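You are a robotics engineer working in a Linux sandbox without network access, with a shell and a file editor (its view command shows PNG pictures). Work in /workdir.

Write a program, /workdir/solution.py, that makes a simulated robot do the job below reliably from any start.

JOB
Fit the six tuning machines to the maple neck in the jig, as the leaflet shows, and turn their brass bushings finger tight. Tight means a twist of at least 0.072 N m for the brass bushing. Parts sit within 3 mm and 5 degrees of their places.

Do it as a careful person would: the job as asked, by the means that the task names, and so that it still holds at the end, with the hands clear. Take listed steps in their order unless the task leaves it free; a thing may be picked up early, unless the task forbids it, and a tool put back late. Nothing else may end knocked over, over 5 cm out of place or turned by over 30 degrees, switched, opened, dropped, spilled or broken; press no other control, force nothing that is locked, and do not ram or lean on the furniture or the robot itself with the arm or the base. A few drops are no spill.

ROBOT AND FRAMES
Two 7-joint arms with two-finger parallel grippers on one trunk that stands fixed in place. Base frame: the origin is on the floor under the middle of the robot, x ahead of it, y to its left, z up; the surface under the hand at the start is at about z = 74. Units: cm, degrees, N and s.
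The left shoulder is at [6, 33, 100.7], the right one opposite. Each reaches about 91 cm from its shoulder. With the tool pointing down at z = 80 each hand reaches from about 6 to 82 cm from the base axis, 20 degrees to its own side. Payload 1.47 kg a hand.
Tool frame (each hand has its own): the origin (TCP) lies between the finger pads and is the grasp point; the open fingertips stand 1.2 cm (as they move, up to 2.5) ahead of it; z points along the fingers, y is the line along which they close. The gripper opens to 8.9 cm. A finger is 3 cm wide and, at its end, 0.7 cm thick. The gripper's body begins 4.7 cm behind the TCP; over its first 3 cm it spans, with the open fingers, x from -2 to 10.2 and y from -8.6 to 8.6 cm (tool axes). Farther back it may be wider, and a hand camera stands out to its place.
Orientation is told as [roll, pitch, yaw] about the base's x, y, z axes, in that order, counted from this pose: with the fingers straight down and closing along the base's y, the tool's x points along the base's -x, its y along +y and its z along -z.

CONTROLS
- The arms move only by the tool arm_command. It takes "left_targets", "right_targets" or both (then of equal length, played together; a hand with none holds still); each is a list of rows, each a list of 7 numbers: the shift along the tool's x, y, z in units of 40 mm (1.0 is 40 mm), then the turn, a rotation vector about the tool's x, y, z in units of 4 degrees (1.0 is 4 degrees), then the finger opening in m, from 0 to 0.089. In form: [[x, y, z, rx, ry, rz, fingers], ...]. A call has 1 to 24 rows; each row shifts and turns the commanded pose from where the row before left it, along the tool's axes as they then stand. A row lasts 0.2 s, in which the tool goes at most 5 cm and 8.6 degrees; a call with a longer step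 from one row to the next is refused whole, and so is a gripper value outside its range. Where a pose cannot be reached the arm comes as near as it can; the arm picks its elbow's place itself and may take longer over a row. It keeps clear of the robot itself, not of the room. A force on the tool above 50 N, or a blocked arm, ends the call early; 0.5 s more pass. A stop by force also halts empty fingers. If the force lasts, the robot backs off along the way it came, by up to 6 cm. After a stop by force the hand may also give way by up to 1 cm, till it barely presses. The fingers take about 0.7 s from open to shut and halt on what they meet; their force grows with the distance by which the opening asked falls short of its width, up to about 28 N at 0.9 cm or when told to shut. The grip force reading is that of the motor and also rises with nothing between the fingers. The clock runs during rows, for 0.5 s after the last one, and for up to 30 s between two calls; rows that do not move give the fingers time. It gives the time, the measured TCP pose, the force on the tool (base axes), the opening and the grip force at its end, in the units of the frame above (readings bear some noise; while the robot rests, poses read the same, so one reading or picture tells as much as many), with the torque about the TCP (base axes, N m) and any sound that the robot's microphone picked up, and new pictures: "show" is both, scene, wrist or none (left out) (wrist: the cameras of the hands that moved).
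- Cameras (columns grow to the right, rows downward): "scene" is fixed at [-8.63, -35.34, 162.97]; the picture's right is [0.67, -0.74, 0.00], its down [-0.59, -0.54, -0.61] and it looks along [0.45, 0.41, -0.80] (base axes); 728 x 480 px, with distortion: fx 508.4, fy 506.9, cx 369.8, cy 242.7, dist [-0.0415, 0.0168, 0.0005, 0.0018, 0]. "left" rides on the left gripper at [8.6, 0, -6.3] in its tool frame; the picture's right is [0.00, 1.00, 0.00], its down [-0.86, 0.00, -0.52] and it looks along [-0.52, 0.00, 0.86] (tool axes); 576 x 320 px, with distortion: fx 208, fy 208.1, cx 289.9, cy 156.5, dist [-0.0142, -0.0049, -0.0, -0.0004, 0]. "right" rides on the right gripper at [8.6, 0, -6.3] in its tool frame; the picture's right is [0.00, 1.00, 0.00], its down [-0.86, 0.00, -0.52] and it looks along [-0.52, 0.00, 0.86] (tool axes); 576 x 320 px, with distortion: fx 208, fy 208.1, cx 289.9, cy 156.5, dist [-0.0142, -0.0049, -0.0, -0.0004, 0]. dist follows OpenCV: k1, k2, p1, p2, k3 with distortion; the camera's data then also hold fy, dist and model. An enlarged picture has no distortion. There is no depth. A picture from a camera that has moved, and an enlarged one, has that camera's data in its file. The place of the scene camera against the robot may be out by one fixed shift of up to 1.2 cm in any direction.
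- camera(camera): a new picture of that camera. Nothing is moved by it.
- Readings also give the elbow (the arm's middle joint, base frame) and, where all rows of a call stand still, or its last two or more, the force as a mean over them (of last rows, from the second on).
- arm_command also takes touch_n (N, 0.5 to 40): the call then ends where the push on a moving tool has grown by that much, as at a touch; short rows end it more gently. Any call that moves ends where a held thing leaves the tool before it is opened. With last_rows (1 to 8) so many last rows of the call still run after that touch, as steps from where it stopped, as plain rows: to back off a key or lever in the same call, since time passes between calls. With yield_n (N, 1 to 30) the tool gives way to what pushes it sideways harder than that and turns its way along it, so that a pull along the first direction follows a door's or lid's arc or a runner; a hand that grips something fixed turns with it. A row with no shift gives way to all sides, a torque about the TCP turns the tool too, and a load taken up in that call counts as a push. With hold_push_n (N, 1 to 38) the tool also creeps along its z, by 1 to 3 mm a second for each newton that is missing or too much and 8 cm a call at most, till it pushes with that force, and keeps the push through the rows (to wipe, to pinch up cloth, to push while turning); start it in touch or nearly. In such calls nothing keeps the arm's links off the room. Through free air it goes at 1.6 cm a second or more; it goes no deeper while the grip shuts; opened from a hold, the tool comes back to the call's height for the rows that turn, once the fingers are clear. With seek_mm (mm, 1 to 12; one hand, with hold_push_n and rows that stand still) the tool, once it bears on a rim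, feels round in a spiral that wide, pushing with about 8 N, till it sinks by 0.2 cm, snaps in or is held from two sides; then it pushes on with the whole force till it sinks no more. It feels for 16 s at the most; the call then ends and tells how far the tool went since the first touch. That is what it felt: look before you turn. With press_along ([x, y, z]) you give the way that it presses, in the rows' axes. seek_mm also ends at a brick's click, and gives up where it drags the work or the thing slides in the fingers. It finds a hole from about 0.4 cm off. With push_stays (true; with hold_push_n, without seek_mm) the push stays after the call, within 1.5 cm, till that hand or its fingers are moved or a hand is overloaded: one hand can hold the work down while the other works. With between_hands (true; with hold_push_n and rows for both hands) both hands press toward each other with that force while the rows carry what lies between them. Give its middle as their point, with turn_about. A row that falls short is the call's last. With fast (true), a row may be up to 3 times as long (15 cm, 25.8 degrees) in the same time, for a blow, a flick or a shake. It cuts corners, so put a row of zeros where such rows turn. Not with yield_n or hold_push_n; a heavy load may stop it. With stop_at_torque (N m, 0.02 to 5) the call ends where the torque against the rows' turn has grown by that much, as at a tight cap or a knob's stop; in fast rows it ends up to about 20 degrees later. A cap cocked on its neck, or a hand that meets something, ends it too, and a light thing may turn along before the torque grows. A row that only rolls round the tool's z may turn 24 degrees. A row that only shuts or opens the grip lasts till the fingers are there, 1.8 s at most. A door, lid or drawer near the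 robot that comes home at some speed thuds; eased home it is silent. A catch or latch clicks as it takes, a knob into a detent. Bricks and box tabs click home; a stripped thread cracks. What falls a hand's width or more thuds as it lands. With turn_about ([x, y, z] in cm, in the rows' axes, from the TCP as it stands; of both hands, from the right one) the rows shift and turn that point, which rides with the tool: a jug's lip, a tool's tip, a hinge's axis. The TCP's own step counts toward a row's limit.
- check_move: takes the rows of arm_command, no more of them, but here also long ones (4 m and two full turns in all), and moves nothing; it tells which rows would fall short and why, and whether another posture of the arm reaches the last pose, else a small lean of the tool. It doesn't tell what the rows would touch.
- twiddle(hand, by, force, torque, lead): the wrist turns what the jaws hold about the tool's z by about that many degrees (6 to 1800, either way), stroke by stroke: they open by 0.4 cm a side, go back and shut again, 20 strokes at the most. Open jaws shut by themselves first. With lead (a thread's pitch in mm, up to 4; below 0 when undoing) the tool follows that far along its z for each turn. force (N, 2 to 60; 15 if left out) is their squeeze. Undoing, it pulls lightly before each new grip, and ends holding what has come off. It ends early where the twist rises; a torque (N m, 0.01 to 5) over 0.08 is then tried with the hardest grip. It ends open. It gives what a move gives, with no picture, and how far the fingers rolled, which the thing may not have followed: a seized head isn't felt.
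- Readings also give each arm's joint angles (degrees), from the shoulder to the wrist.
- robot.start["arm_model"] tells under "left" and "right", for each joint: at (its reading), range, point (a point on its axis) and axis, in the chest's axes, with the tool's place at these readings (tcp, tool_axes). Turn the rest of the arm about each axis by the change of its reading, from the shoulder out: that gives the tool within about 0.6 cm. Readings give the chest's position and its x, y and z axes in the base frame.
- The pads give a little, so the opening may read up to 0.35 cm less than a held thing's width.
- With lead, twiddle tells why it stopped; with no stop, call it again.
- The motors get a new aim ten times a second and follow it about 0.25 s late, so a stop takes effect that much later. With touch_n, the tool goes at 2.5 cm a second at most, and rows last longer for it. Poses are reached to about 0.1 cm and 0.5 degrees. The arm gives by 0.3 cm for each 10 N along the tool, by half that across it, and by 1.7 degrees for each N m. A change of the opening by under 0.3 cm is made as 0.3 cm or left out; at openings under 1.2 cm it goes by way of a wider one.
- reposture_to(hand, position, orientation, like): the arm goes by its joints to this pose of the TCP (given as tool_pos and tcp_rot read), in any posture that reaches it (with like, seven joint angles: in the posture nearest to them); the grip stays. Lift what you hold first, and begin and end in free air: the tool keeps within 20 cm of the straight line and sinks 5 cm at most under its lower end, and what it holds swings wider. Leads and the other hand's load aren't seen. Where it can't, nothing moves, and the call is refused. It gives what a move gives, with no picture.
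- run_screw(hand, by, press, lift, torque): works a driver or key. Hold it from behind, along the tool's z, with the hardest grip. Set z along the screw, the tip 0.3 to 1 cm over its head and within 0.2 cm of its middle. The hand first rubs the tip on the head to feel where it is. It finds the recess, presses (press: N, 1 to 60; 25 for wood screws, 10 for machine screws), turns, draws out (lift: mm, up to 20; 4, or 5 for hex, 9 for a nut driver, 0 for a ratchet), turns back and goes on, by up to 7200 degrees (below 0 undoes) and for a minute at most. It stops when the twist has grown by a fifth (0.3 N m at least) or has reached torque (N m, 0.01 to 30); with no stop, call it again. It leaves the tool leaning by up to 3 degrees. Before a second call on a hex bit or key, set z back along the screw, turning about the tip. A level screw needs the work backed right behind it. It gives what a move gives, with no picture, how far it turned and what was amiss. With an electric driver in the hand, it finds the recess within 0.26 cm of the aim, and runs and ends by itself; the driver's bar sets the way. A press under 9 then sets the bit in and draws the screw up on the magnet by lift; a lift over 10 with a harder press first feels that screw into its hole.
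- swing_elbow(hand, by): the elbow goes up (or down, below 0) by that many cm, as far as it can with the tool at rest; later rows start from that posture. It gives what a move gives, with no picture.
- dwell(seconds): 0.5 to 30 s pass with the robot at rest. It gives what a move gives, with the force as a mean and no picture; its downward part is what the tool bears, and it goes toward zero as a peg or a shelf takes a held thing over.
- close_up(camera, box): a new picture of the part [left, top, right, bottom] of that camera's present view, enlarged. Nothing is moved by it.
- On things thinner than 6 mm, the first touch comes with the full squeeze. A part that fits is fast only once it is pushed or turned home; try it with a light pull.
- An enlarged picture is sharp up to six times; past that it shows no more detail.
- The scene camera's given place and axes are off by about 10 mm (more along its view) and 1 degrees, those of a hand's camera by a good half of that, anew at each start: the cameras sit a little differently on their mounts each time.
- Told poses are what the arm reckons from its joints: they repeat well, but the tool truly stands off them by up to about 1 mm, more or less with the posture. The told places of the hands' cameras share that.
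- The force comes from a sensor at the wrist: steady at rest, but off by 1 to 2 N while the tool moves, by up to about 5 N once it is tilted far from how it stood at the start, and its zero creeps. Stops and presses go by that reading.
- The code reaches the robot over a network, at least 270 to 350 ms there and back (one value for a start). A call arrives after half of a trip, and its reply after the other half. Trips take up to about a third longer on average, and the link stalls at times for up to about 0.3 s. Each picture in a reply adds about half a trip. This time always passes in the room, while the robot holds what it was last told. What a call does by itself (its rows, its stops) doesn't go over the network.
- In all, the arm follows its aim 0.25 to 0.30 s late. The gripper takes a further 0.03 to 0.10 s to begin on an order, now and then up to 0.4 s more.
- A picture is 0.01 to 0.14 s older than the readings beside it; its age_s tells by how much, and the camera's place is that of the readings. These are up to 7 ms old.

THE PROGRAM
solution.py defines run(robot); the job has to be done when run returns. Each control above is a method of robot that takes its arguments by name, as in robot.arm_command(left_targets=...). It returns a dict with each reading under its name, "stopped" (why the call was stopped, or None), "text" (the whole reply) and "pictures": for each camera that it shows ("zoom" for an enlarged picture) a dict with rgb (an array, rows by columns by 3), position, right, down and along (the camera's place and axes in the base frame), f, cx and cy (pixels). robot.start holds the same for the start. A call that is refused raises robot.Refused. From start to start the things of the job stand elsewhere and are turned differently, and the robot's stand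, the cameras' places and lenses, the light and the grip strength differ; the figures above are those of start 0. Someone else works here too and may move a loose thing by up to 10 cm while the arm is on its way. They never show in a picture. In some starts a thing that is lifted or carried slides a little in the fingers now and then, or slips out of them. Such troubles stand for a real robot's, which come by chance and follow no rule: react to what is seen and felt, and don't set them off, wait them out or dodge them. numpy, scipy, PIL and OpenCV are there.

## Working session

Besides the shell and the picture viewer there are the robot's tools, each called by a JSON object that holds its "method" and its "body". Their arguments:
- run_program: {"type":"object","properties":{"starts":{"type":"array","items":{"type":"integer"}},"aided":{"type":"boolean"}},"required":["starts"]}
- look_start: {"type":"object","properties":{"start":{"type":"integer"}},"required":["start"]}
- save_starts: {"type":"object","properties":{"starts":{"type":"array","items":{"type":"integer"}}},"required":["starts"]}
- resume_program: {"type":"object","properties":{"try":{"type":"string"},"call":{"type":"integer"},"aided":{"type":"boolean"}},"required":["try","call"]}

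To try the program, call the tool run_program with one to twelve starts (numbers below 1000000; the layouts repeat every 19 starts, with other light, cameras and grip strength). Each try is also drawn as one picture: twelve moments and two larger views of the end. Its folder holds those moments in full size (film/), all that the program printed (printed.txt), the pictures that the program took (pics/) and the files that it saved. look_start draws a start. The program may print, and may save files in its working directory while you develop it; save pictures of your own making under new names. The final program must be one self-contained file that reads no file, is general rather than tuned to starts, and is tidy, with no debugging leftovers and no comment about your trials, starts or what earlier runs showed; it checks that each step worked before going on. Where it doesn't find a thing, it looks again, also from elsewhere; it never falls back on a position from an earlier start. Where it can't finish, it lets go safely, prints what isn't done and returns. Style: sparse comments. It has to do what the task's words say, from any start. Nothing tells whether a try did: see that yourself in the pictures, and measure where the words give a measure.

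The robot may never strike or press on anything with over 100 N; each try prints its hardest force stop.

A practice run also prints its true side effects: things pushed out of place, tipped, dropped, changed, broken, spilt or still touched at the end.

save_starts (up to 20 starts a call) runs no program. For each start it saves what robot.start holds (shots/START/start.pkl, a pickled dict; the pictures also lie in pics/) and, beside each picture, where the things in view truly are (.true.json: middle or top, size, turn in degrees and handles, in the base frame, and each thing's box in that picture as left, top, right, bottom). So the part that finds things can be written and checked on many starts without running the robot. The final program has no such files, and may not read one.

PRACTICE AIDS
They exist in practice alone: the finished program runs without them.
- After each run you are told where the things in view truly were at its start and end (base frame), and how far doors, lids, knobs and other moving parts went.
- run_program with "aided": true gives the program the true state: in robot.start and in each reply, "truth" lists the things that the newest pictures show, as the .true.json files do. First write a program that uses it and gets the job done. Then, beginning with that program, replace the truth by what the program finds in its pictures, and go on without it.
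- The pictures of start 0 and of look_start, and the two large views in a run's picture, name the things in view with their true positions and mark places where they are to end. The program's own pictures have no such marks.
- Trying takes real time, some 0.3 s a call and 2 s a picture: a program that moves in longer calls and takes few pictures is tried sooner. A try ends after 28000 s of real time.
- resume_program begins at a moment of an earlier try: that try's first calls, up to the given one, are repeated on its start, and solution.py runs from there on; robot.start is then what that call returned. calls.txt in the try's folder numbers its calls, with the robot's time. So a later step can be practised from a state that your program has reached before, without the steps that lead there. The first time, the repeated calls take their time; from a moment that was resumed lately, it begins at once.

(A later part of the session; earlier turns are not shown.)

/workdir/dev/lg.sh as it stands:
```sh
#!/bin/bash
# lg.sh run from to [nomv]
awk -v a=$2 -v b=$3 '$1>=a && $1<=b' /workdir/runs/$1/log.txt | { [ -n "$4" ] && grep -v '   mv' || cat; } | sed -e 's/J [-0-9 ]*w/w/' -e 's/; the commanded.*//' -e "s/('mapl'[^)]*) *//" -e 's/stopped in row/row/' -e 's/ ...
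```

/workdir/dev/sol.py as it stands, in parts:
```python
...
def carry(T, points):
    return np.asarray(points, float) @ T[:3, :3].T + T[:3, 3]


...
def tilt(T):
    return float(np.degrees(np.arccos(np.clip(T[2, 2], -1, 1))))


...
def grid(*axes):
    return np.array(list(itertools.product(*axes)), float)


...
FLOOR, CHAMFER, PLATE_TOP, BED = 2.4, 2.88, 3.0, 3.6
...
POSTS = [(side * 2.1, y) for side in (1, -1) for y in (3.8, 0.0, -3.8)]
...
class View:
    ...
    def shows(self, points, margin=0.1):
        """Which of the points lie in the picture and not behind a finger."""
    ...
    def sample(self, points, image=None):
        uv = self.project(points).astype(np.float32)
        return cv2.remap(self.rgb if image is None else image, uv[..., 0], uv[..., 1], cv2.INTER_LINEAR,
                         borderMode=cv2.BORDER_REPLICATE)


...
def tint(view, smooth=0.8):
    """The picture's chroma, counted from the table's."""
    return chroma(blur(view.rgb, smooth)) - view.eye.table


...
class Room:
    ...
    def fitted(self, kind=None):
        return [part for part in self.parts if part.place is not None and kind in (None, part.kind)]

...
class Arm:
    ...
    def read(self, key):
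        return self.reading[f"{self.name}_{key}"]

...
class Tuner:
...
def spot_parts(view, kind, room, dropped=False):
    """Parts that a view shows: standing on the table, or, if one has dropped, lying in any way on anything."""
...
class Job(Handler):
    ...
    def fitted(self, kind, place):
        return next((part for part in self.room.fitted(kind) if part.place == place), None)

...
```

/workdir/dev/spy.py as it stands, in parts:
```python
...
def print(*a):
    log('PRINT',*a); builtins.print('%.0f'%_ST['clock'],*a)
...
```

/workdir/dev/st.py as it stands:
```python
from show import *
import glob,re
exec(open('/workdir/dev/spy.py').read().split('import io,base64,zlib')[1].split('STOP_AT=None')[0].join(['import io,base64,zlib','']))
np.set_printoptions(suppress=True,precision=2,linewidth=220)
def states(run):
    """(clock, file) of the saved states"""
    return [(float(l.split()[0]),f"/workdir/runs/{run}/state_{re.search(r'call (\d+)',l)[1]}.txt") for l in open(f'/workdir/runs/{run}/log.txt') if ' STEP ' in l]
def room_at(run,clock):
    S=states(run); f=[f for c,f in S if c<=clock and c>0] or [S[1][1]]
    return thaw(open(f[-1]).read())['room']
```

```bash
cd /workdir; for r in 028_start197 028_start208; do echo == $r; grep -n "PROBE\|STEP\|PRINT\|END" runs/$r/log.txt | cut -c1-200; done; n=$(grep -n "PROBE before" runs/028_start197/log.txt | cut -d: -f1); sed -n "$((n-30)),$((n))p" runs/028_start197/log.txt | sed -e 's/J [-0-9 ]*w/w/' -e 's/  */ /g' | cut -c1-200
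```

```text
== 028_start197
3:   0 STEP get_bearings () call 0 real 0
100: 193 STEP fit_tuner (0,) call 85 real 131
134: 241 STEP fit_tuner (1,) call 108 real 164
167: 288 STEP fit_tuner (2,) call 130 real 198
198: 322 STEP fit_tuner (3,) call 150 real 223
229: 356 STEP fit_tuner (4,) call 170 real 248
244: 378 PRINT the tuning machine slipped out of the fingers; trying again
246: 380 STEP fit_tuner (4,) call 182 real 264
286: 440 STEP fit_tuner (5,) call 211 real 308
309: 446 PRINT a tuning machine is not where it was; trying again
312: 466 STEP fit_tuner (5,) call 217 real 339
354: 519 STEP lay_neck () call 242 real 378
420: 597 STEP fit_bushing (0,) call 276 real 443
495: 752 PROBE before [(166.0, 78.9)]
499: 756 PROBE shut [0.09, 0.06, 0.1] [(165.0, 78.9)]
502: 758 PROBE -50.2 [0.03, 0.06, 0.15] 1.23 [(164.0, 78.9)]
505: 761 PROBE -51.9 [0.05, 0.07, 0.22] 1.23 [(162.0, 78.9)]
508: 763 PROBE -53.9 [0.04, 0.08, 0.15] 1.23 [(160.0, 78.9)]
511: 765 PROBE -56.0 [0.05, 0.07, 0.15] 1.27 [(160.0, 78.9)]
514: 768 PROBE -57.9 [0.07, 0.03, 0.15] 1.27 [(160.0, 78.9)]
517: 770 PROBE -59.9 [0.09, 0.0, 0.16] 1.27 [(159.0, 78.9)]
520: 772 PROBE -61.9 [0.07, 0.05, 0.13] 1.31 [(159.0, 78.9)]
523: 774 PROBE -64.0 [0.08, 0.0, 0.15] 1.31 [(158.0, 78.9)]
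526: 776 PROBE -66.0 [0.08, 0.03, 0.13] 1.31 [(158.0, 78.9)]
529: 778 PROBE -68.2 [0.07, 0.04, 0.12] 1.37 [(158.0, 78.9)]
532: 780 PROBE -70.3 [0.01, 0.06, 0.1] 1.37 [(158.0, 78.9)]
535: 782 PROBE -72.2 [0.05, 0.01, 0.1] 1.37 [(157.0, 78.9)]
538: 785 PROBE -74.2 [0.04, 0.08, 0.09] 1.37 [(157.0, 78.9)]
541: 787 PROBE -76.2 [0.09, 0.03, 0.09] 1.37 [(157.0, 78.9)]
544: 789 PROBE -78.1 [0.05, 0.07, 0.08] 1.37 [(157.0, 78.9)]
547: 791 PROBE -80.2 [0.03, 0.03, 0.08] 1.41 [(157.0, 78.9)]
551: 795 PROBE after [(157.0, 78.9)]
552: 795 STEP fit_bushing (1,) call 375 real 648
581: 829 STEP fit_bushing (2,) call 393 real 671
609: 865 STEP fit_bushing (3,) call 410 real 696
637: 901 STEP fit_bushing (4,) call 427 real 721
664: 932 STEP fit_bushing (5,) call 443 real 745
693: 969 END real 769
== 028_start208
3:   0 STEP get_bearings () call 0 real 0
108: 210 STEP fit_tuner (0,) call 93 real 144
158: 264 STEP fit_tuner (1,) call 116 real 194
189: 299 STEP fit_tuner (2,) call 136 real 220
220: 329 STEP fit_tuner (3,) call 156 real 243
262: 371 STEP fit_tuner (4,) call 184 real 277
288: 397 PRINT a tuning machine has moved; trying again
291: 401 STEP fit_tuner (4,) call 192 real 308
322: 432 STEP fit_tuner (5,) call 212 real 336
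353: 463 STEP lay_neck () call 232 real 360
419: 533 STEP fit_bushing (0,) call 266 real 420
509: 679 PROBE before [(-118.0, 78.9)]
513: 683 PROBE shut [-0.05, 0.0, 0.09] [(-118.0, 78.9)]
516: 684 PROBE -93.9 [-0.07, 0.03, 0.15] 1.25 [(-120.0, 78.9)]
519: 686 PROBE -95.7 [-0.07, 0.02, 0.14] 1.25 [(-121.0, 78.9)]
522: 688 PROBE -97.9 [-0.02, -0.04, 0.15] 1.25 [(-123.0, 78.9)]
525: 690 PROBE -99.8 [-0.06, 0.01, 0.13] 1.29 [(-123.0, 78.9)]
528: 692 PROBE -102.0 [-0.06, 0.0, 0.14] 1.29 [(-123.0, 78.9)]
531: 694 PROBE -103.9 [-0.01, -0.02, 0.12] 1.32 [(-124.0, 78.9)]
534: 696 PROBE -106.0 [-0.08, 0.06, 0.14] 1.32 [(-124.0, 78.9)]
537: 698 PROBE -107.9 [-0.05, 0.03, 0.13] 1.32 [(-124.0, 78.9)]
540: 699 PROBE -109.8 [-0.06, 0.03, 0.12] 1.32 [(-124.0, 78.9)]
543: 701 PROBE -112.0 [-0.06, 0.03, 0.12] 1.35 [(-125.0, 78.9)]
546: 703 PROBE -113.9 [-0.05, 0.04, 0.1] 1.35 [(-125.0, 78.9)]
549: 705 PROBE -115.9 [-0.11, 0.01, 0.1] 1.35 [(-125.0, 78.9)]
552: 707 PROBE -118.1 [-0.09, -0.01, 0.11] 1.35 [(-125.0, 78.9)]
555: 709 PROBE -119.9 [-0.05, 0.02, 0.1] 1.35 [(-125.0, 78.9)]
558: 711 PROBE -121.8 [-0.08, 0.01, 0.1] 1.35 [(-126.0, 78.9)]
561: 712 PROBE -123.9 [-0.07, 0.03, 0.08] 1.39 [(-126.0, 78.9)]
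565: 715 PROBE after [(-126.0, 78.9)]
566: 715 STEP fit_bushing (1,) call 363 real 617
593: 742 STEP fit_bushing (2,) call 379 real 636
620: 768 STEP fit_bushing (3,) call 395 real 654
649: 799 STEP fit_bushing (4,) call 413 real 674
679: 830 STEP fit_bushing (5,) call 431 real 696
771: 940 END real 764
 686 mv r [50.55 16.88 82.03] [-1.6 -0.3 0. ] u130 w 2.24 F [0.7, -0.2, -0.4] M [0.03, 0.09, 0.01] miss [ 0.03 -0.02 0.03] 
 691 mv r [50.52 16.93 81.99] [118.2 0. 0.1] u-110 w 1.2 F [0.6, 0.4, -1.0] M [0.04, 0.06, 0.01] miss [-0.01 0.04 -0.03] 
 695 mv r [50.5 16.87 81.97] [-1.8 0. -0.1] u130 w 2.24 F [0.3, 0.0, -0.4] M [0.01, 0.03, 0.01] miss [-0.02 -0.03 0.03] 
 700 mv r [50.49 16.9 81.92] [118.6 -0.1 0.1] u-110 w 1.2 F [0.7, 0.7, -1.2] M [0.04, 0.06, 0.0] miss [-0.02 0.02 -0.03] 
 704 mv r [50.54 16.93 82.05] [-1.6 0. -0.1] u130 w 2.24 F [0.4, -0.1, -0.2] M [0.02, 0.06, 0.0] miss [0.02 0.03 0.18] 
 708 mv r [50.48 16.94 81.88] [118.3 0. -0.1] u-110 w 1.2 F [0.0, 0.8, -0.5] M [0.07, 0.05, 0.01] miss [-0.05 0.03 -0.08] 
 712 mv r [50.6 16.84 81.72] [-1.9 0. 0. ] u130 w 2.24 F [0.4, -0.1, -0.4] M [0.01, 0.05, 0.01] miss [ 0.08 -0.06 -0.08] 
 717 mv r [50.52 16.92 81.72] [118.2 0. 0.1] u-110 w 1.2 F [-0.8, 2.2, -0.6] M [0.09, 0.11, 0.02] miss [-0.04 0.05 -0.04] 
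 721 mv r [50.55 16.88 81.75] [-1.5 0. -0.1] u130 w 2.24 F [0.4, -0.1, -0.5] M [0.02, 0.05, 0.0] miss [ 0.03 -0.02 0.01] 
 724 mv r [50.51 16.95 81.66] [118. -0.3 -0.1] u-110 w 1.2 F [0.5, 3.0, -0.5] M [0.08, 0.06, 0.02] miss [-0.02 0.06 -0.08] 
 728 mv r [50.51 16.86 81.82] [-1.3 0. -0.3] u130 w 2.24 F [0.4, 0.0, -0.5] M [0.0, 0.06, 0.0] miss [-0.01 -0.04 0.09] 
 730 mv r [50.59 16.88 81.86] [-20.7 0.1 0.1] u111 w 1.2 F [1.6, 0.4, -0.4] M [0.06, 0.05, -0.02] miss [0.08 0. 0.09] ['stopped in row 4 (right hand): the torque grew by the amount asked; the commande
 732 mv r [50.48 16.94 81.74] [-20.7 0.1 0.1] u111 w 2.24 F [0.6, -0.2, -0.2] M [0.04, 0.08, 0.0] miss [-0.04 0.04 0.01] 
 733 mv r [50.47 16.94 81.75] [-20.7 0.1 0.1] u111 w 1.2 F [0.6, -0.2, -0.3] M [0.02, 0.08, 0.0] miss [-0.03 0.02 0.02] 
 735 mv r [50.47 16.94 81.74] [-23.1 0.1 0.1] u109 w 1.2 F [0.9, 0.0, -0.5] M [0.02, 0.1, 0.05] miss [-0.01 0.01 -0. ] 
 736 mv r [50.47 16.95 81.74] [-25.5 0.2 0.1] u106 w 1.2 F [0.4, 0.1, -0.6] M [0.01, 0.05, 0.05] miss [-0.01 0.02 -0. ] 
 738 mv r [50.47 16.95 81.74] [-28.1 0.2 0.1] u104 w 1.2 F [0.6, 0.2, -0.5] M [0.02, 0.09, 0.05] miss [-0. 0.01 -0. ] 
 739 mv r [50.48 16.95 81.74] [-30.6 0.2 0.1] u101 w 1.2 F [0.5, 0.2, -0.4] M [-0.01, 0.06, 0.09] miss [ 0.01 0. -0. ] 
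 741 mv r [50.48 16.95 81.74] [-33.1 0.2 0.1] u99 w 1.2 F [0.6, 0.0, -0.6] M [0.02, 0.07, 0.06] miss [ 0. 0. -0.] 
 742 mv r [50.48 16.96 81.74] [-35.5 0.2 0.1] u96 w 1.2 F [0.5, -0.3, -0.5] M [0.04, 0.06, 0.07] miss [ 0. 0.01 -0. ] 
 744 mv r [50.48 16.96 81.74] [-38.2 0.2 0.1] u94 w 1.23 F [0.6, 0.0, -0.6] M [0.01, 0.07, 0.1] miss [ 0. 0.01 -0. ] 
 746 mv r [50.48 16.96 81.74] [-40.5 0.2 0.1] u91 w 1.23 F [0.7, -0.3, -0.5] M [0.07, 0.09, 0.1] miss [ 0. 0. -0.] 
 747 mv r [50.48 16.97 81.74] [-43.2 0.2 0. ] u89 w 1.23 F [0.9, -0.1, -0.5] M [0.04, 0.11, 0.09] miss [ 0. 0.01 -0. ] 
 749 mv r [50.47 16.97 81.74] [-45.5 0.2 0. ] u86 w 1.23 F [0.6, 0.0, -0.5] M [0.02, 0.08, 0.11] miss [-0.01 0.01 -0. ] 
 750 mv r [50.48 16.97 81.74] [-47.9 0.2 -0. ] u84 w 1.23 F [0.6, 0.2, -0.4] M [0.02, 0.09, 0.14] miss [ 0.01 0. -0. ] 
 752 mv r [50.4 16.96 84.73] [-48.5 0.2 -0. ] u83 w 2.32 F [0.6, -0.1, -0.6] M [0.03, 0.09, 0.0] miss [-0.08 -0.01 -0.01] 
 752 truth ('mapl', [48.5, 34.6, 79.0], -90.0, 0) ('bras', [50.6, 16.9, 78.9], 166.0, 0)
 752 pic 100 sight_bushing
 752 fit sight_bushing [100] 0.99 [50.52 16.91 78.08] y-44.5 t0.0 d [-0. 0.01 -0.1 ] [-0. -0. 3.5]
 752 truth ('mapl', [48.5, 34.6, 79.0], -90.0, 0) ('bras', [50.6, 16.9, 78.9], 166.0, 0)
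 752 PROBE before [(166.0, 78.9)]
```

```bash
cd /workdir && dev/lg.sh 028_start197 356 520 | grep -v "fit identify" | cut -c1-170
```

```text
 356 mv r [46.26 16.89 84.12] [-90. -1. 0.3] u38 w 1.81 F [0.0, 0.1, -0.5] M [-0.02, 0.0, -0.01] miss [-0.05 -0.12 -0.47] 
 356 pic 58 fit_tuner
 356 fit sight_jig [58] 0.98 [48.41 13.15 74.02] y0.0 t0.0 d [ 0.04 -0.05 0. ] [0. 0. 0.1]
 356 fit seated [58] 0.94 [46.27 16.93 76.4 ] y90.2 t1.0 d [-0.02 -0.04 0. ] [0.7 0.7 0.1]
 356 STEP fit_tuner (4,) call 170 real 248
 361 mv r [ 60.5 -16.44 85.73] [-33.8 0. 0.3] u130 w 1.81 F [0.2, 0.2, 0.1] M [-0.03, 0.02, 0.0] miss [-0.08 0.06 -0.07] 
 361 pic 59 inspect
 365 mv r [ 61.86 -15.24 85.78] [-113.7 0.2 -0.2] u49 w 1.81 F [0.2, 0.1, 0.0] M [-0.02, 0.03, 0.0] miss [-0.08 -0.05 -0.02] 
 365 pic 60 inspect
 365 identify tuning machine [59, 60] 0.99 [ 62.03 -18.04 74.04] y2.2 t0.7 foot 74.02
 370 mv r [ 62. -18.12 81.6 ] [-178. 0. 0.] u-13 w 1.81 F [0.2, 0.4, 0.4] M [-0.06, 0.02, 0.01] miss [-0.04 -0.07 -0.05] 
 370 pic 61 pick
 370 fit pick [61] 0.96 [ 62.06 -18.08 74.02] y2.4 t0.0 d [ 0.01 -0.02 0. ] [ 0. -0. 0.3]
 372 mv r [ 62.07 -18.07 80.99] [-177.8 0.1 0. ] u-13 w 1.81 F [0.6, 0.3, 0.3] M [-0.04, 0.08, 0.0] miss [0.01 0.01 0.04] 
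 374 mv r [ 62.1 -18.11 78.66] [-177.4 0. 0. ] u-12 w 1.81 F [0.2, 0.2, 0.1] M [-0.03, 0.03, 0.0] miss [ 0.04 -0.03 0.01] 
 375 mv r [ 62.09 -18.12 78.64] [-177.4 0. 0. ] u-12 w 0.55 F [0.0, 0.3, 0.1] M [-0.05, 0.0, 0.0] miss [ 0.01 -0.03 -0.02] 
 377 mv r [ 62.05 -18.11 82.86] [-177.4 0. 0. ] u-12 w 0.55 F [0.1, 0.4, -0.5] M [-0.07, 0.01, 0.0] miss [-0.03 -0. 0.01] 
 378 mv r [ 62.1 -18.08 90.63] [-177.3 0. 0. ] u-12 w 0.0 F [-0.2, 0.1, 0.2] M [-0.02, -0.03, 0.0] miss [ 15.84 -31.31 4.59] ['row 4 (right hand): the held thing left the
 378 PRINT the tuning machine slipped out of the fingers; trying again
 380 mv r [ 62.12 -18.05 90.57] [-177.3 0. 0. ] u-12 w 1.81 F [-0.1, 0.3, 0.2] M [-0.05, -0.02, 0.0] miss [ 0.02 0.03 -0.06] 
 380 STEP fit_tuner (4,) call 182 real 264
 383 mv r [ 62.94 -27.13 91.48] [89.7 -0.1 -0. ] u-96 w 1.81 F [0.1, 0.1, 0.5] M [-0.02, 0.02, 0.0] miss [-0.04 0.05 0.04] 
 383 pic 62 search
 390 mv r [ 54.5 -18.89 91.42] [-78.4 -0.1 0.1] u85 w 1.81 F [0.4, -0.1, -0.2] M [0.01, 0.05, 0.0] miss [-0.08 -0.01 -0.03] 
 392 mv r [ 51.83 -16.08 91.52] [-14.9 0.2 0.1] u145 w 1.81 F [0.2, 0.1, 0.0] M [-0.01, 0.03, 0.0] miss [0.04 0.04 0.08] 
 392 pic 63 search
 397 mv r [61.45 -6.36 91.42] [-90.1 -0.2 -0.3] u64 w 1.81 F [0.2, -0.1, 0.1] M [0.01, 0.02, 0.0] miss [ 0.01 0.01 -0.02] 
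 397 pic 64 search
 402 mv r [ 65.06 -16.05 92.2 ] [179.7 24.1 0. ] u-32 w 1.81 F [0.8, 0.9, -0.4] M [-0.11, 0.08, -0.05] miss [ 0. -0.05 0.07] 
 402 pic 65 search
 407 mv r [42.65 -2.51 85.81] [91.6 0.1 -0.1] u-128 w 1.81 F [0.4, 0.1, 0.2] M [-0.01, 0.05, 0.0] miss [-0.07 -0.09 0.01] 
 407 pic 66 inspect
 411 mv r [43.37 -0.63 85.82] [171.6 0.2 -0.1] u-49 w 1.81 F [0.4, 0.2, 0.1] M [-0.03, 0.05, 0.0] miss [-0.01 0.03 0.02] 
 411 pic 67 inspect
 411 identify tuning machine [66, 67] 1.00 [40.87 -0.51 74.05] y-118.7 t0.6 foot 74.04
 416 mv r [40.87 -0.57 81.7 ] [-118.5 0.1 0. ] u19 w 1.81 F [0.0, 0.3, 0.1] M [-0.04, 0.01, 0.0] miss [-0. -0.08 0.05] 
 416 pic 68 pick
 416 fit pick [68] 0.99 [40.9 -0.52 74.02] y-118.5 t0.0 d [ 0.03 -0.03 0. ] [ 0. -0. 0.2]
 417 mv r [40.86 -0.53 80.87] [-118.7 0. 0. ] u18 w 1.81 F [0.3, 0.3, -0.1] M [-0.04, 0.04, 0.01] miss [-0.04 -0.01 -0.08] 
 419 mv r [40.87 -0.55 78.67] [-118.6 -0.1 -0.1] u19 w 1.81 F [0.0, 0.1, 0.0] M [-0.02, 0.0, 0.01] miss [-0.03 -0.03 0.02] 
 421 mv r [40.88 -0.56 78.69] [-118.6 -0. -0.1] u19 w 0.55 F [0.3, 0.0, 0.0] M [-0.01, 0.04, 0.01] miss [-0. -0.02 0.03] 
 422 mv r [40.88 -0.53 82.86] [-118.6 -0.1 -0.1] u19 w 0.55 F [0.2, 0.0, -0.4] M [-0.01, 0.03, 0.0] miss [-0. 0.02 -0.02] 
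 427 mv r [46.31 13.28 86.15] [90. 0. -0.1] u-139 w 0.55 F [0.2, 0.1, -0.6] M [-0.02, 0.02, 0.0] miss [0.05 0.04 0.06] 
 427 truth ('tuni', [44.9, 13.4, 83.4], 90.0, 0)
 427 pic 69 fit_tuner
 427 fit gauge [69] 0.82 [46.21 13.18 81.49] y90.0 t0.1 d [ 0.06 0.04 -0. ] [0.1 0.2 0.1]
 429 mv r [46.3 13.29 85.68] [90. 0. -0.1] u-139 w 0.55 F [0.4, 0.3, -0.5] M [-0.04, 0.06, 0.01] miss [-0.01 -0. -0.01] 
 431 mv r [46.27 13.35 82.18] [90. 0. -0.1] u-139 w 0.55 F [0.5, 0.2, -0.3] M [-0.02, 0.06, 0.0] miss [-0.04 0.06 -0.01] 
 431 truth ('tuni', [44.8, 13.5, 79.4], 90.0, 0)
 431 pic 70 fit_tuner
 431 fit gauge [70] 0.87 [46.22 13.26 77.56] y89.9 t0.0 d [ 0. -0. -0.] [0. 0.1 0.1]
 431 fit sight_jig [70] 0.90 [48.39 13.2 74.02] y-0.1 t0.0 d [ 0.02 0. -0. ] [ 0. 0. -0.1]
 433 mv r [46.37 13.3 81.97] [90. 0. 0.] u-139 w 0.55 F [0.0, 0.2, -0.5] M [-0.03, 0.0, 0.0] miss [ 0.04 0. -0.01] 
 436 mv r [46.3 13.31 81.07] [90. -0.6 0.2] u-138 w 0.55 F [-1.3, -1.4, 5.0] M [-0.13, 0.06, 0.01] miss [-0.03 0.01 0.34] 
 438 mv r [46.3 13.3 81.06] [90. -0.6 0.2] u-138 w 1.81 F [0.3, 0.2, 0.0] M [-0.02, 0.04, 0.0] miss [-0.01 -0. 0.16] 
 440 mv r [46.3 13.31 84.27] [90. -0.7 0.2] u-138 w 1.81 F [0.2, 0.1, 0.0] M [-0.01, 0.03, 0.0] miss [-0.01 0.01 -0.21] 
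 440 pic 71 fit_tuner
 440 fit sight_jig [71] 0.87 [48.36 13.22 74.02] y-0.0 t0.0 d [-0. 0.02 0. ] [ 0. 0. -0.]
 440 fit seated [71] 0.94 [46.23 13.28 76.41] y90.2 t0.7 d [-0.02 0.06 0. ] [-0.4 0.6 0.2]
 440 STEP fit_tuner (5,) call 211 real 308
 444 mv r [67.74 -4.24 84.42] [ 94.8 -23.8 -0.1] u-87 w 1.81 F [0.0, 0.3, -0.3] M [-0.03, 0.0, 0.0] miss [0.14 0.03 0.07] 
 444 pic 72 inspect
 446 mv r [68.07 -4.17 84.36] [ 99.4 -23.8 -0.3] u-83 w 1.81 F [0.3, 0.6, -0.4] M [-0.06, 0.04, 0.02] miss [ 0. -0.02 0.01] 
 446 pic 73 inspect
 446 identify tuning machine [72, 73] 0.43 [67.84 -1.96 75.87] y-59.2 t12.8 foot 75.65
 446 PRINT a tuning machine is not where it was; trying again
 464 mv r [68.05 -4.17 84.27] [ 99.4 -23.8 -0.3] u-83 w 2.28 F [0.4, 0.5, 0.1] M [-0.08, 0.05, 0.03] miss [-0.02 -0.01 -0.09] 
 466 mv r [68.11 -4.07 85.49] [ 99.4 -23.8 -0.3] u-84 w 2.28 F [0.3, 0.2, -0.3] M [-0.01, 0.05, 0.03] miss [ 0.06 0.1 -0.01] 
 466 STEP fit_tuner (5,) call 217 real 339
 468 mv r [67.29 -9.28 91.26] [89.9 0. 0.1] u-111 w 2.28 F [0.3, 0.3, -0.2] M [-0.04, 0.05, 0.0] miss [ 0.03 -0.02 -0.18] 
 468 pic 74 search
 476 mv r [54.09 -6.92 91.59] [-111.1 0.2 0.1] u40 w 2.28 F [0.3, 0.4, 0.0] M [-0.06, 0.04, 0.0] miss [ 0.05 -0.04 0.15] 
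 480 mv r [56.1 0.35 91.42] [0. 0.2 0.1] u147 w 2.28 F [0.2, 0.0, -0.1] M [-0.01, 0.04, 0.0] miss [ 0.01 -0.03 -0.02] 
 480 pic 75 search
 484 mv r [ 62.65 -15.27 86.21] [-33.4 0.2 -0.1] u129 w 2.28 F [0.5, 0.7, 0.1] M [-0.09, 0.08, 0.0] miss [0. 0.1 0.04] 
 484 pic 76 inspect
 488 mv r [ 64.01 -14.08 86.19] [-113.3 -0.3 0.2] u48 w 2.28 F [0.2, 0.1, 0.0] M [-0.01, 0.01, 0.0] miss [ 0.02 -0.03 0.02] 
 488 pic 77 inspect
 488 identify tuning machine [76, 77] 0.97 [ 62.29 -17.98 74.05] y1.7 t0.7 foot 74.04
 495 mv r [ 62.3 -18.02 81.69] [-178.2 -0.1 0. ] u-13 w 1.81 F [0.4, 0.4, 0.1] M [-0.06, 0.07, 0.01] miss [-0. -0.03 0.04] 
 495 pic 78 pick
 495 fit pick [78] 0.95 [ 62.29 -18.05 74.02] y1.8 t0.0 d [-0.01 -0.06 0. ] [ 0. -0. 0.1]
 497 mv r [ 62.38 -18.02 81.03] [-178.1 -0.1 0. ] u-13 w 1.81 F [0.1, 0.2, -0.2] M [-0.02, 0.02, 0.0] miss [0.09 0.03 0.08] 
 499 mv r [ 62.29 -18.05 78.62] [-178.1 -0.2 0. ] u-13 w 1.81 F [0.4, 0.2, -0.1] M [-0.03, 0.06, 0.01] miss [-0. -0. -0.03] 
 501 mv r [ 62.31 -18.05 78.64] [-178.1 -0.1 0. ] u-13 w 0.55 F [0.2, 0.4, -0.1] M [-0.07, 0.03, 0.01] miss [ 0.02 -0. 0. ] 
 502 mv r [ 62.26 -18.07 82.8 ] [-178.1 0. 0. ] u-13 w 0.55 F [0.2, -0.3, -0.7] M [0.04, 0.03, 0.0] miss [-0.04 -0.02 -0.04] 
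 507 mv r [46.24 9.48 86.09] [-90.1 0.1 0.2] u43 w 0.55 F [0.0, -0.3, -0.4] M [0.05, -0.01, 0.0] miss [-0.02 0.06 0.05] 
 507 truth ('tuni', [44.8, 9.7, 83.3], 90.0, 0)
 507 pic 79 fit_tuner
 507 fit gauge [79] 0.98 [46.23 9.48 81.45] y89.5 t0.5 d [ 0.05 0.02 -0. ] [0.2 0.4 0.3]
 508 mv r [46.25 9.35 85.58] [-89.6 -0.6 0.4] u43 w 0.55 F [0.2, 0.3, -0.4] M [-0.04, 0.02, 0.0] miss [ 0.02 -0.05 -0.07] 
 511 mv r [46.25 9.39 82.12] [-89.6 -0.6 0.4] u43 w 0.55 F [0.1, 0.0, -0.8] M [0.0, 0.01, 0.01] miss [ 0.02 -0.01 -0.03] 
 511 truth ('tuni', [44.8, 9.6, 79.4], 90.0, 1)
 511 pic 80 fit_tuner
 511 fit gauge [80] 0.98 [46.25 9.4 77.55] y90.0 t0.1 d [ 0. -0. -0.] [ 0.1 0.1 -0. ]
 511 fit sight_jig [80] 0.94 [48.41 13.17 74.02] y-0.0 t0.0 d [ 0.04 -0.03 0. ] [-0. 0. -0.]
 513 mv r [46.34 9.34 81.95] [-89.6 -0.6 0.4] u43 w 0.55 F [0.1, 0.2, -0.4] M [-0.03, 0.01, 0.01] miss [ 0.07 -0.04 0. ] 
 516 mv r [46.32 9.39 81.05] [-89.6 -0.6 0.4] u43 w 0.55 F [0.1, -0.1, -0.1] M [0.01, 0.05, 0.0] miss [0.05 0.01 0.35] ["row 9 (right hand): the force on the tool changed
 517 mv r [46.32 9.39 81.04] [-89.6 -0.6 0.4] u43 w 1.81 F [0.2, 0.0, -0.3] M [0.0, 0.03, 0.0] miss [ 0. 0. -0.01] 
 519 mv r [46.32 9.37 84.53] [-89.6 -0.6 0.4] u43 w 1.81 F [0.3, 0.2, -0.6] M [-0.03, 0.04, 0.0] miss [ 0. -0.02 -0.02] 
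 519 pic 81 fit_tuner
 519 fit sight_jig [81] 0.98 [48.38 13.18 74.02] y0.1 t0.0 d [ 0.01 -0.02 0. ] [-0. 0. 0.1]
 519 fit seated [81] 0.96 [46.29 9.37 76.4 ] y90.1 t0.9 d [ 0.02 -0.03 0. ] [0.6 0.7 0.1]
 519 STEP lay_neck () call 242 real 378
```

```bash
cd /workdir && cat dev/data.py | head -40; cat dev/t17.py; python dev/show.py 027_start196 -38,-39,-40,-41,-44,-45 1.1 2 && cp /tmp/m.png /tmp/a.png && python dev/show.py 028_start197 -62,-63,-64,-65,-72,-74 1.1 2
```

```text
from sol import *
import pickle,glob,time,sys
def load(path):
    d=pickle.load(open(path,'rb')); eyes={}
    for h,v in d['eyes'].items():
        e=Eye.__new__(Eye); vars(e).update(v); eyes[h]=e
    for r in d['log']:
        p=dict(r['picture']); p['rgb']=cv2.imdecode(p['rgb'],1); r['view']=View(p,eyes[r['hand']],r['opening'])
    d['eyes']=eyes; room=Room(); vars(room).update(d['room']); d['room']=room; d['name']=path.split('/')[-2]
    return d
def sheet(ims,cols,out='/tmp/m.png',scale=1):
    ims=[cv2.resize(np.clip(i,0,255).astype(np.uint8),None,fx=scale,fy=scale,interpolation=cv2.INTER_AREA) for i in ims]
    ims=[np.dstack([i]*3) if i.ndim==2 else i for i in ims]
    h=max(i.shape[0] for i in ims); w=max(i.shape[1] for i in ims)
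    M=np.zeros((h*((len(ims)+cols-1)//cols),w*cols,3),np.uint8)
    for k,i in enumerate(ims): M[k//cols*h:k//cols*h+i.shape[0],k%cols*w:k%cols*w+i.shape[1]]=i
    cv2.imwrite(out,M[...,::-1])
from st import *
for run in sys.argv[1:]:
    P,F=read(run); good={Tuner:[],Bushing:[]}; bad={Tuner:[],Bushing:[]}; t0=time.time(); first=states(run)[1][0]
    room=room_at(run,0); best={}
    for n,d in P.items():
        if d['who'][-1]=='search' and d['clock']<=first:
            for kind in good:
                truth=[t for t in d['truth'] if t['name'][0]==kind.name[0]]
                for p in spot_parts(d['view'],kind,room):
                    c=carry(p.pose,np.array([0.24,1.5,1.9]) if kind is Tuner else [0,0,0.75])
                    t=min(truth,key=lambda t:norm((c-t['centre'])[:2]),default=None)
                    e=norm((c-t['centre'])[:2]) if t else 9
                    if e<1.3: key=(kind.name[0],tuple(t['centre'])); best[key]=max(best.get(key,(0,0)),(round(p.score,2),round(e,1)))
                    else: bad[kind].append((n,round(p.score,2),round(e,1)))
    print(run,'%.0fs'%(time.time()-t0),' '.join('%s%.2f/%.1f'%(k[0],*v) for k,v in sorted(best.items())),'BAD',[[tuple(map(float,b)) for b in v] for v in bad.values()])
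```

View /tmp/a.png

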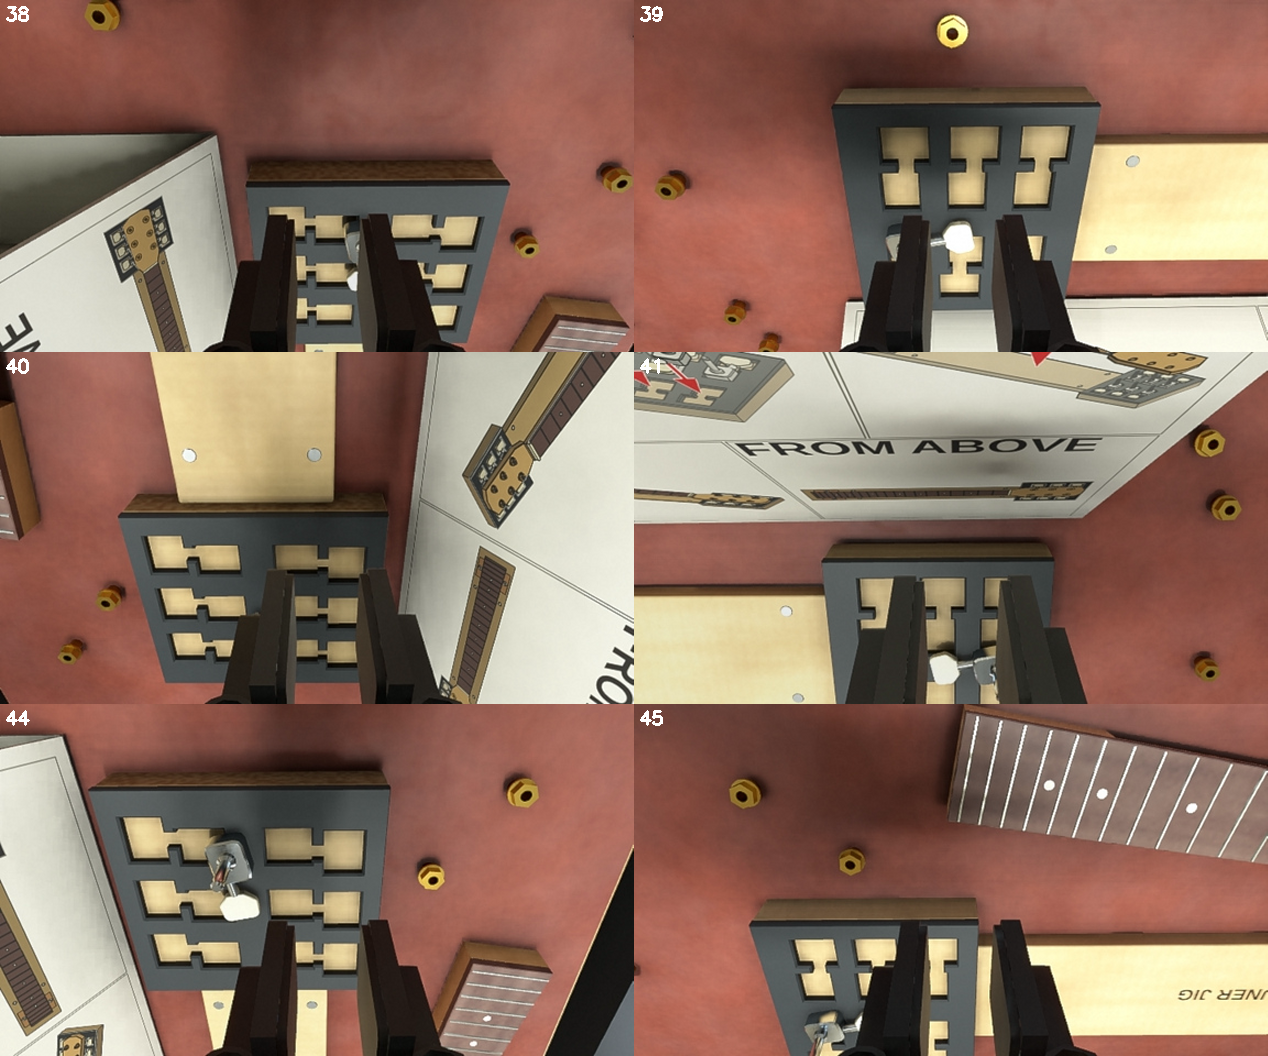

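View /tmp/m.png

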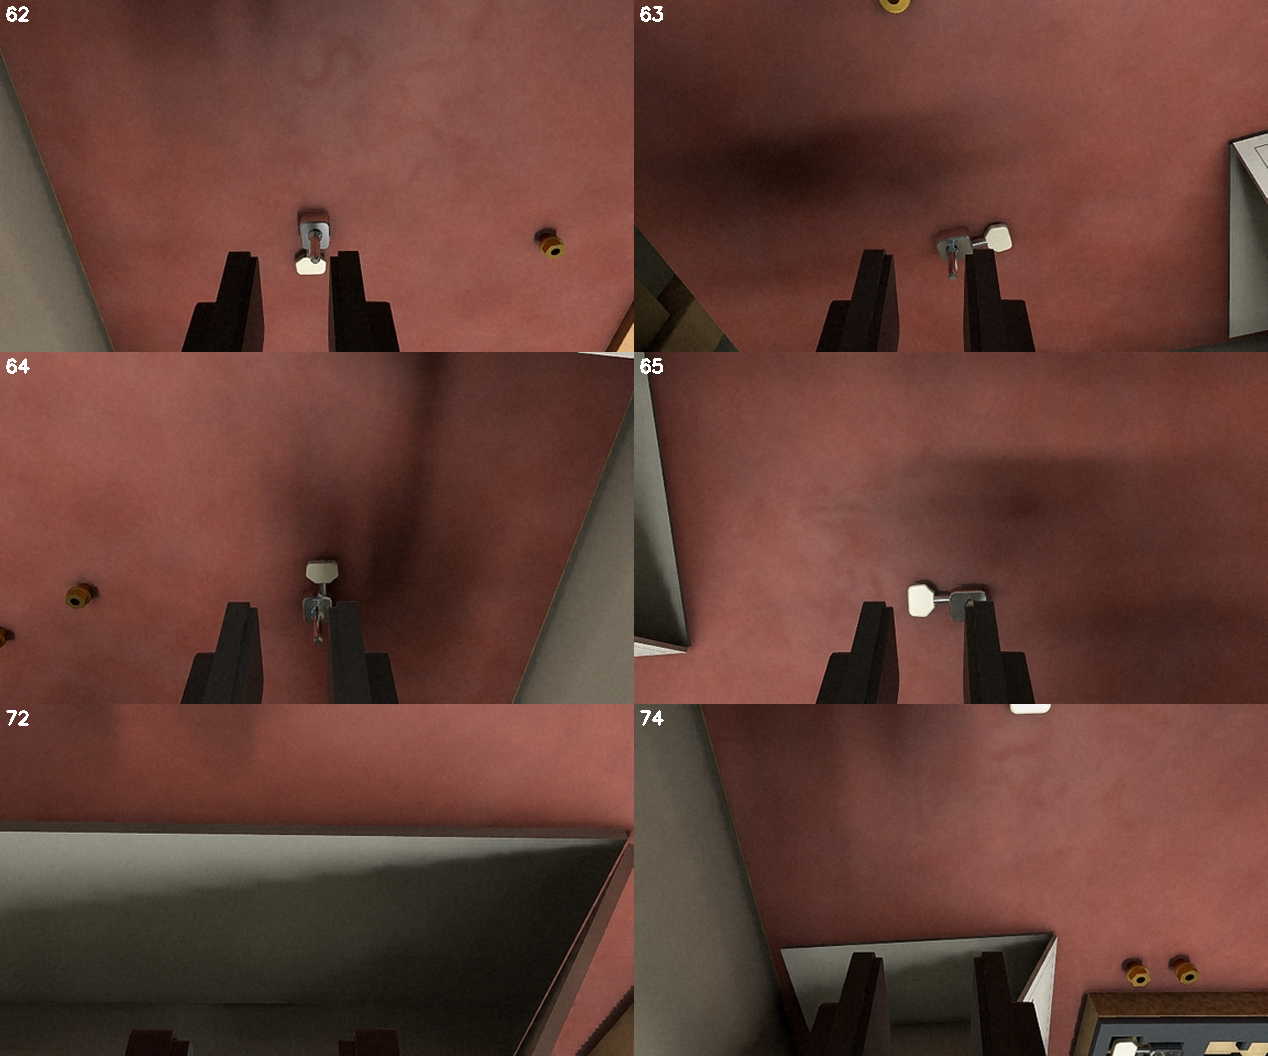

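```bash
cd /workdir && grep -h "  identify\|PRINT\|DROP" runs/027_start196/log.txt | cut -c1-150 | head -50; cat > dev/t19.py <<'E'
from st import *
# dropped-mode candidates in later search views
for run in sys.argv[1:]:
    P,F=read(run); first=states(run)[1][0]
    for n,d in P.items():
        if d['who'][-1]=='search' and d['clock']>first:
            room=room_at(run,d['clock']); t0=time.time()
            kind=Tuner if len(room.fitted(Tuner))<6 else Bushing
            truth=[t for t in d['truth'] if t['name'][0]==kind.name[0]]
            out=[]
            for p in spot_parts(d['view'],kind,room,True):
                e=min([norm((p.middle-t['centre'])[:2]) for t in truth],default=9)
                out.append('%s%.2f@%s t%.0f'%('T' if e<1.8 else 'F',p.score,p.middle.round(0).astype(int).tolist(),tilt(p.pose)))
            print(run,n,'%.0fs'%(time.time()-t0),*out,flush=True)
E
cd dev; (python t19.py 027_start196 > /tmp/o1 &  python t19.py 028_start197 027_start200 > /tmp/o2; wait); cat /tmp/o1 /tmp/o2
```

```text
 203   identify tuning machine [35, 36] 0.99 [ 47.28 -20.67  74.03] y82.4 t0.4 foot 74.02
 219 DROP tuning machine [46.1 -8.6 85. ] from jig [ 2.5 -1.9]
 219 PRINT dev drop; trying again
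 256   identify tuning machine [42, 43] 0.51 [41.21 -2.97 75.58] y87.0 t6.7 foot 75.44
 256 PRINT a tuning machine is not where it was; trying again
 317   identify tuning machine [48, 49] 0.94 [ 44.26 -10.44  77.02] y11.3 t0.1 foot 77.02
 350   identify tuning machine [54, 55] 0.32 [ 37.26 -13.1   81.7 ] y92.1 t143.3 foot 78.47
 350 PRINT a tuning machine is not where it was; trying again
 408   identify tuning machine [60, 61] 0.34 [39.48 -1.1  79.4 ] y-142.5 t56.4 foot 78.45
 408 PRINT a tuning machine is not where it was; trying again
 455   identify tuning machine [66, 67] 0.28 [46.84  0.04 75.74] y178.2 t89.6 foot 74.75
 455 PRINT a tuning machine is not where it was; trying again
 502   identify tuning machine [72, 73] 0.34 [24.95  2.01 73.42] y-5.4 t4.2 foot 73.34
 502 PRINT a tuning machine is not where it was; trying again
 563   identify tuning machine [78, 79] 0.42 [37.85 -9.74 75.47] y-85.9 t15.5 foot 74.95
 563 PRINT a tuning machine is not where it was; trying again
 611   identify tuning machine [84, 85] 0.49 [41.25 -2.96 75.91] y87.1 t8.7 foot 75.75
 611 PRINT a tuning machine is not where it was; trying again
 662   identify tuning machine [90, 91] 0.56 [41.21 -2.92 75.64] y87.7 t6.5 foot 75.51
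 662 PRINT a tuning machine is not where it was; trying again
 710   identify tuning machine [96, 97] 0.27 [45.88 -2.7  82.86] y152.0 t105.7 foot 81.51
 710 PRINT a tuning machine is not where it was; trying again
 760   identify tuning machine [102, 103] 0.53 [ 41.23 -10.58  75.81] y87.0 t7.2 foot 75.69
 760 PRINT a tuning machine is not where it was; trying again
 815   identify tuning machine [108, 109] 0.50 [45.82 -6.8  75.99] y-88.2 t6.9 foot 75.86
 815 PRINT a tuning machine is not where it was; trying again
 815 PRINT tuning machine 2 failed again and again; not done: tuning machine 2, tuning machine 3, tuning machine 4, tuning machine 5, tuning machine 6
027_start196 38 4s F0.60@[38, -12, 78] t0
027_start196 39 3s F0.57@[45, -7, 78] t0 F0.50@[39, 1, 77] t104
027_start196 40 1s F0.71@[40, -2, 78] t0
027_start196 41 0s
027_start196 44 3s T0.68@[44, -9, 78] t0
027_start196 45 0s
027_start196 46 0s
027_start196 47 3s T0.82@[44, -9, 78] t0
027_start196 56 1s
027_start196 57 1s T0.73@[45, -31, 75] t0
027_start196 58 1s
027_start196 59 1s F0.52@[48, -11, 78] t0
027_start196 62 0s
027_start196 63 0s
027_start196 64 0s
027_start196 65 0s
027_start196 68 0s
027_start196 69 0s
027_start196 70 0s
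027_start196 71 0s
027_start196 74 1s F0.58@[37, -12, 78] t90
027_start196 75 0s
027_start196 76 1s F0.54@[37, -1, 78] t90
027_start196 77 4s F0.53@[40, -2, 79] t104 F0.46@[40, 3, 76] t0
027_start196 80 0s
027_start196 81 1s T0.62@[44, -31, 75] t105
027_start196 82 0s
027_start196 83 3s F0.58@[51, -3, 79] t104
027_start196 86 0s
027_start196 87 1s F0.55@[38, -3, 78] t0
027_start196 88 0s
027_start196 89 1s F0.47@[43, 1, 77] t104
027_start196 92 0s
027_start196 93 1s
027_start196 94 0s
027_start196 95 0s
027_start196 98 0s
027_start196 99 4s F0.65@[38, -9, 78] t0
027_start196 100 0s
027_start196 101 1s
027_start196 104 1s F0.50@[55, -14, 75] t0
027_start196 105 1s T0.63@[45, -31, 75] t0
027_start196 106 0s
027_start196 107 4s F0.63@[48, -7, 78] t0 F0.58@[51, -3, 79] t104
028_start197 62 0s
028_start197 63 1s F0.48@[59, 1, 76] t90
028_start197 64 0s
028_start197 65 1s T0.63@[63, -15, 76] t104
028_start197 74 0s
028_start197 75 1s F0.72@[61, -13, 76] t135
027_start200 38 6s T0.92@[52, -12, 76] t90 T0.71@[68, -20, 75] t0
027_start200 39 5s T0.90@[52, -13, 76] t90 T0.73@[46, 10, 75] t0
027_start200 49 2s T0.92@[68, -20, 75] t0
027_start200 59 5s T0.90@[35, -35, 75] t0 T0.88@[47, -27, 75] t0
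027_start200 63 4s T0.92@[45, -18, 75] t0 F0.46@[42, -4, 77] t90
027_start200 73 4s T0.93@[66, -21, 75] t0 F0.47@[42, -4, 77] t90
027_start200 84 3s T0.71@[44, -17, 75] t0
```

```bash
cd /workdir/dev && cat > t20.py <<'E'
from st import *
for run in sys.argv[1:]:
    P,F=read(run); K=[];C=[];W=[]
    try: room=room_at(run,0)
    except Exception as e: print(run,e); continue
    for f in F:
        if f['fit']=='identify' and f['share']>0.85 and len(f['marks'][0])>0:
            for k,n in enumerate(f['views']):
                v=P[n]['view']
                tr=[t for t in (P[n]['truth'] or []) if t['name'][0]=='t' and norm((carry(f['P'],Tuner.middle)-t['centre'])[:2])<1.0]
                if not tr: continue
                t=tint(v)
                K.append(np.median(v.sample(carry(f['P'],grid((0,.39,.8),(2.9,3.2,3.5),[.85]))[None],t)[0],0))
                C.append(np.median(v.sample(carry(f['P'],grid((-.6,.6),(-.5,0,.5,1),[1.2]))[None],t)[0],0))
    for n,d in P.items():
        if d['who'][-1]=='calibrate':
            v=d['view']; v.eye.table=P[max(P)]['view'].eye.table if False else v.eye.table
            t=tint(v); pts=carry(room.jig,np.array([[x+np.sign(x)*dx,y-np.sign(x)*dy,FLOOR] for x,y in POSTS for dx,dy in((0.2,0),(3.2,.4))]))
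            W+=list(v.sample(pts[None],t)[0][v.shows(pts,1)])
    q=lambda A:np.percentile(np.array(A)[:,1],[0,10,50,90,100]) if len(A) else None
    print(run,'key',q(K),'case',q(C),'wood',q(W))
E
ls -d ../runs/02[0-8]* | xargs -n1 basename | xargs python t20.py 2>&1 | tail -20
```

```text
Traceback (most recent call last):
  File "/workdir/dev/t20.py", line 3, in <module>
    P,F=read(run); K=[];C=[];W=[]
        ~~~~^^^^^
  File "/workdir/dev/show.py", line 4, in read
    f=open(f'/workdir/runs/{run}/pics.pkl','rb'); P={}; F=[]
FileNotFoundError: [Errno 2] No such file or directory: '/workdir/runs/020_start3/pics.pkl'
```

```bash
cd /workdir/dev && ls ../runs/*/pics.pkl | cut -d/ -f3 | xargs python t20.py 2>&1 | tail -20
```

```text
017_start0 key [-0.02 -0.02  0.01  0.04  0.05] case [-0.07 -0.04 -0.03  0.05  0.06] wood [-0.14  0.11  0.16  0.19  0.25]
017_start2 key [-0.1  -0.06  0.01  0.03  0.03] case [-0.11 -0.1  -0.01  0.03  0.04] wood [-0.16  0.12  0.16  0.18  0.22]
017_start8 key [-0.08 -0.03  0.01  0.02  0.02] case [-0.13 -0.1  -0.04  0.03  0.03] wood [0.03 0.14 0.16 0.19 0.23]
018_start0 key [-0.02 -0.02  0.03  0.05  0.06] case [-0.07 -0.05  0.01  0.06  0.06] wood [-0.12  0.14  0.17  0.19  0.25]
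018_start1 key [-0.12 -0.12 -0.09 -0.02 -0.01] case [-0.12 -0.12 -0.04 -0.01 -0.  ] wood [0.07 0.14 0.17 0.19 0.23]
018_start3 key [-0.04 -0.03 -0.01  0.02  0.02] case [-0.1  -0.08 -0.03 -0.    0.01] wood [-0.16 -0.13  0.16  0.18  0.21]
018_start8 key [-0.06 -0.03  0.01  0.02  0.03] case [-0.14 -0.1  -0.04  0.03  0.03] wood [0.12 0.15 0.17 0.2  0.23]
024_start190 key [-0.08 -0.06 -0.    0.02  0.02] case [-0.1  -0.1  -0.    0.04  0.05] wood [-0.11  0.13  0.16  0.2   0.22]
024_start191 key [-0.05 -0.03 -0.02 -0.    0.01] case [-0.2  -0.15 -0.08 -0.02 -0.02] wood [-0.11  0.14  0.18  0.2   0.26]
025_start198 key [-0.09 -0.06  0.    0.02  0.03] case [-0.11 -0.1   0.01  0.03  0.03] wood [-0.15 -0.13  0.16  0.19  0.22]
025_start207 key [-0.07 -0.03  0.01  0.02  0.02] case [-0.09 -0.06 -0.02  0.03  0.03] wood [0.12 0.15 0.16 0.18 0.23]
026_start193 key [-0.07 -0.07 -0.06 -0.02 -0.01] case [-0.09 -0.09 -0.02  0.02  0.04] wood [-0.17 -0.15  0.15  0.17  0.2 ]
026_start217 key [-0.1  -0.07 -0.    0.01  0.02] case [-0.1  -0.09 -0.03  0.02  0.03] wood [-0.12  0.1   0.15  0.19  0.23]
027_start196 key [-0.05 -0.05 -0.03  0.02  0.02] case [-0.1  -0.1  -0.07  0.    0.  ] wood [0.   0.13 0.17 0.2  0.25]
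027_start200 key [-0.02 -0.01  0.    0.05  0.05] case [-0.13 -0.12 -0.03  0.02  0.03] wood [-0.12  0.14  0.17  0.19  0.23]
028_start197 key [-0.03 -0.02  0.02  0.02  0.02] case [-0.16 -0.15 -0.03  0.02  0.03] wood [-0.16 -0.15  0.14  0.18  0.24]
028_start208 key [-0.03 -0.03  0.02  0.03  0.03] case [-0.1  -0.09 -0.04  0.02  0.02] wood [-0.11  0.15  0.18  0.2   0.23]
```

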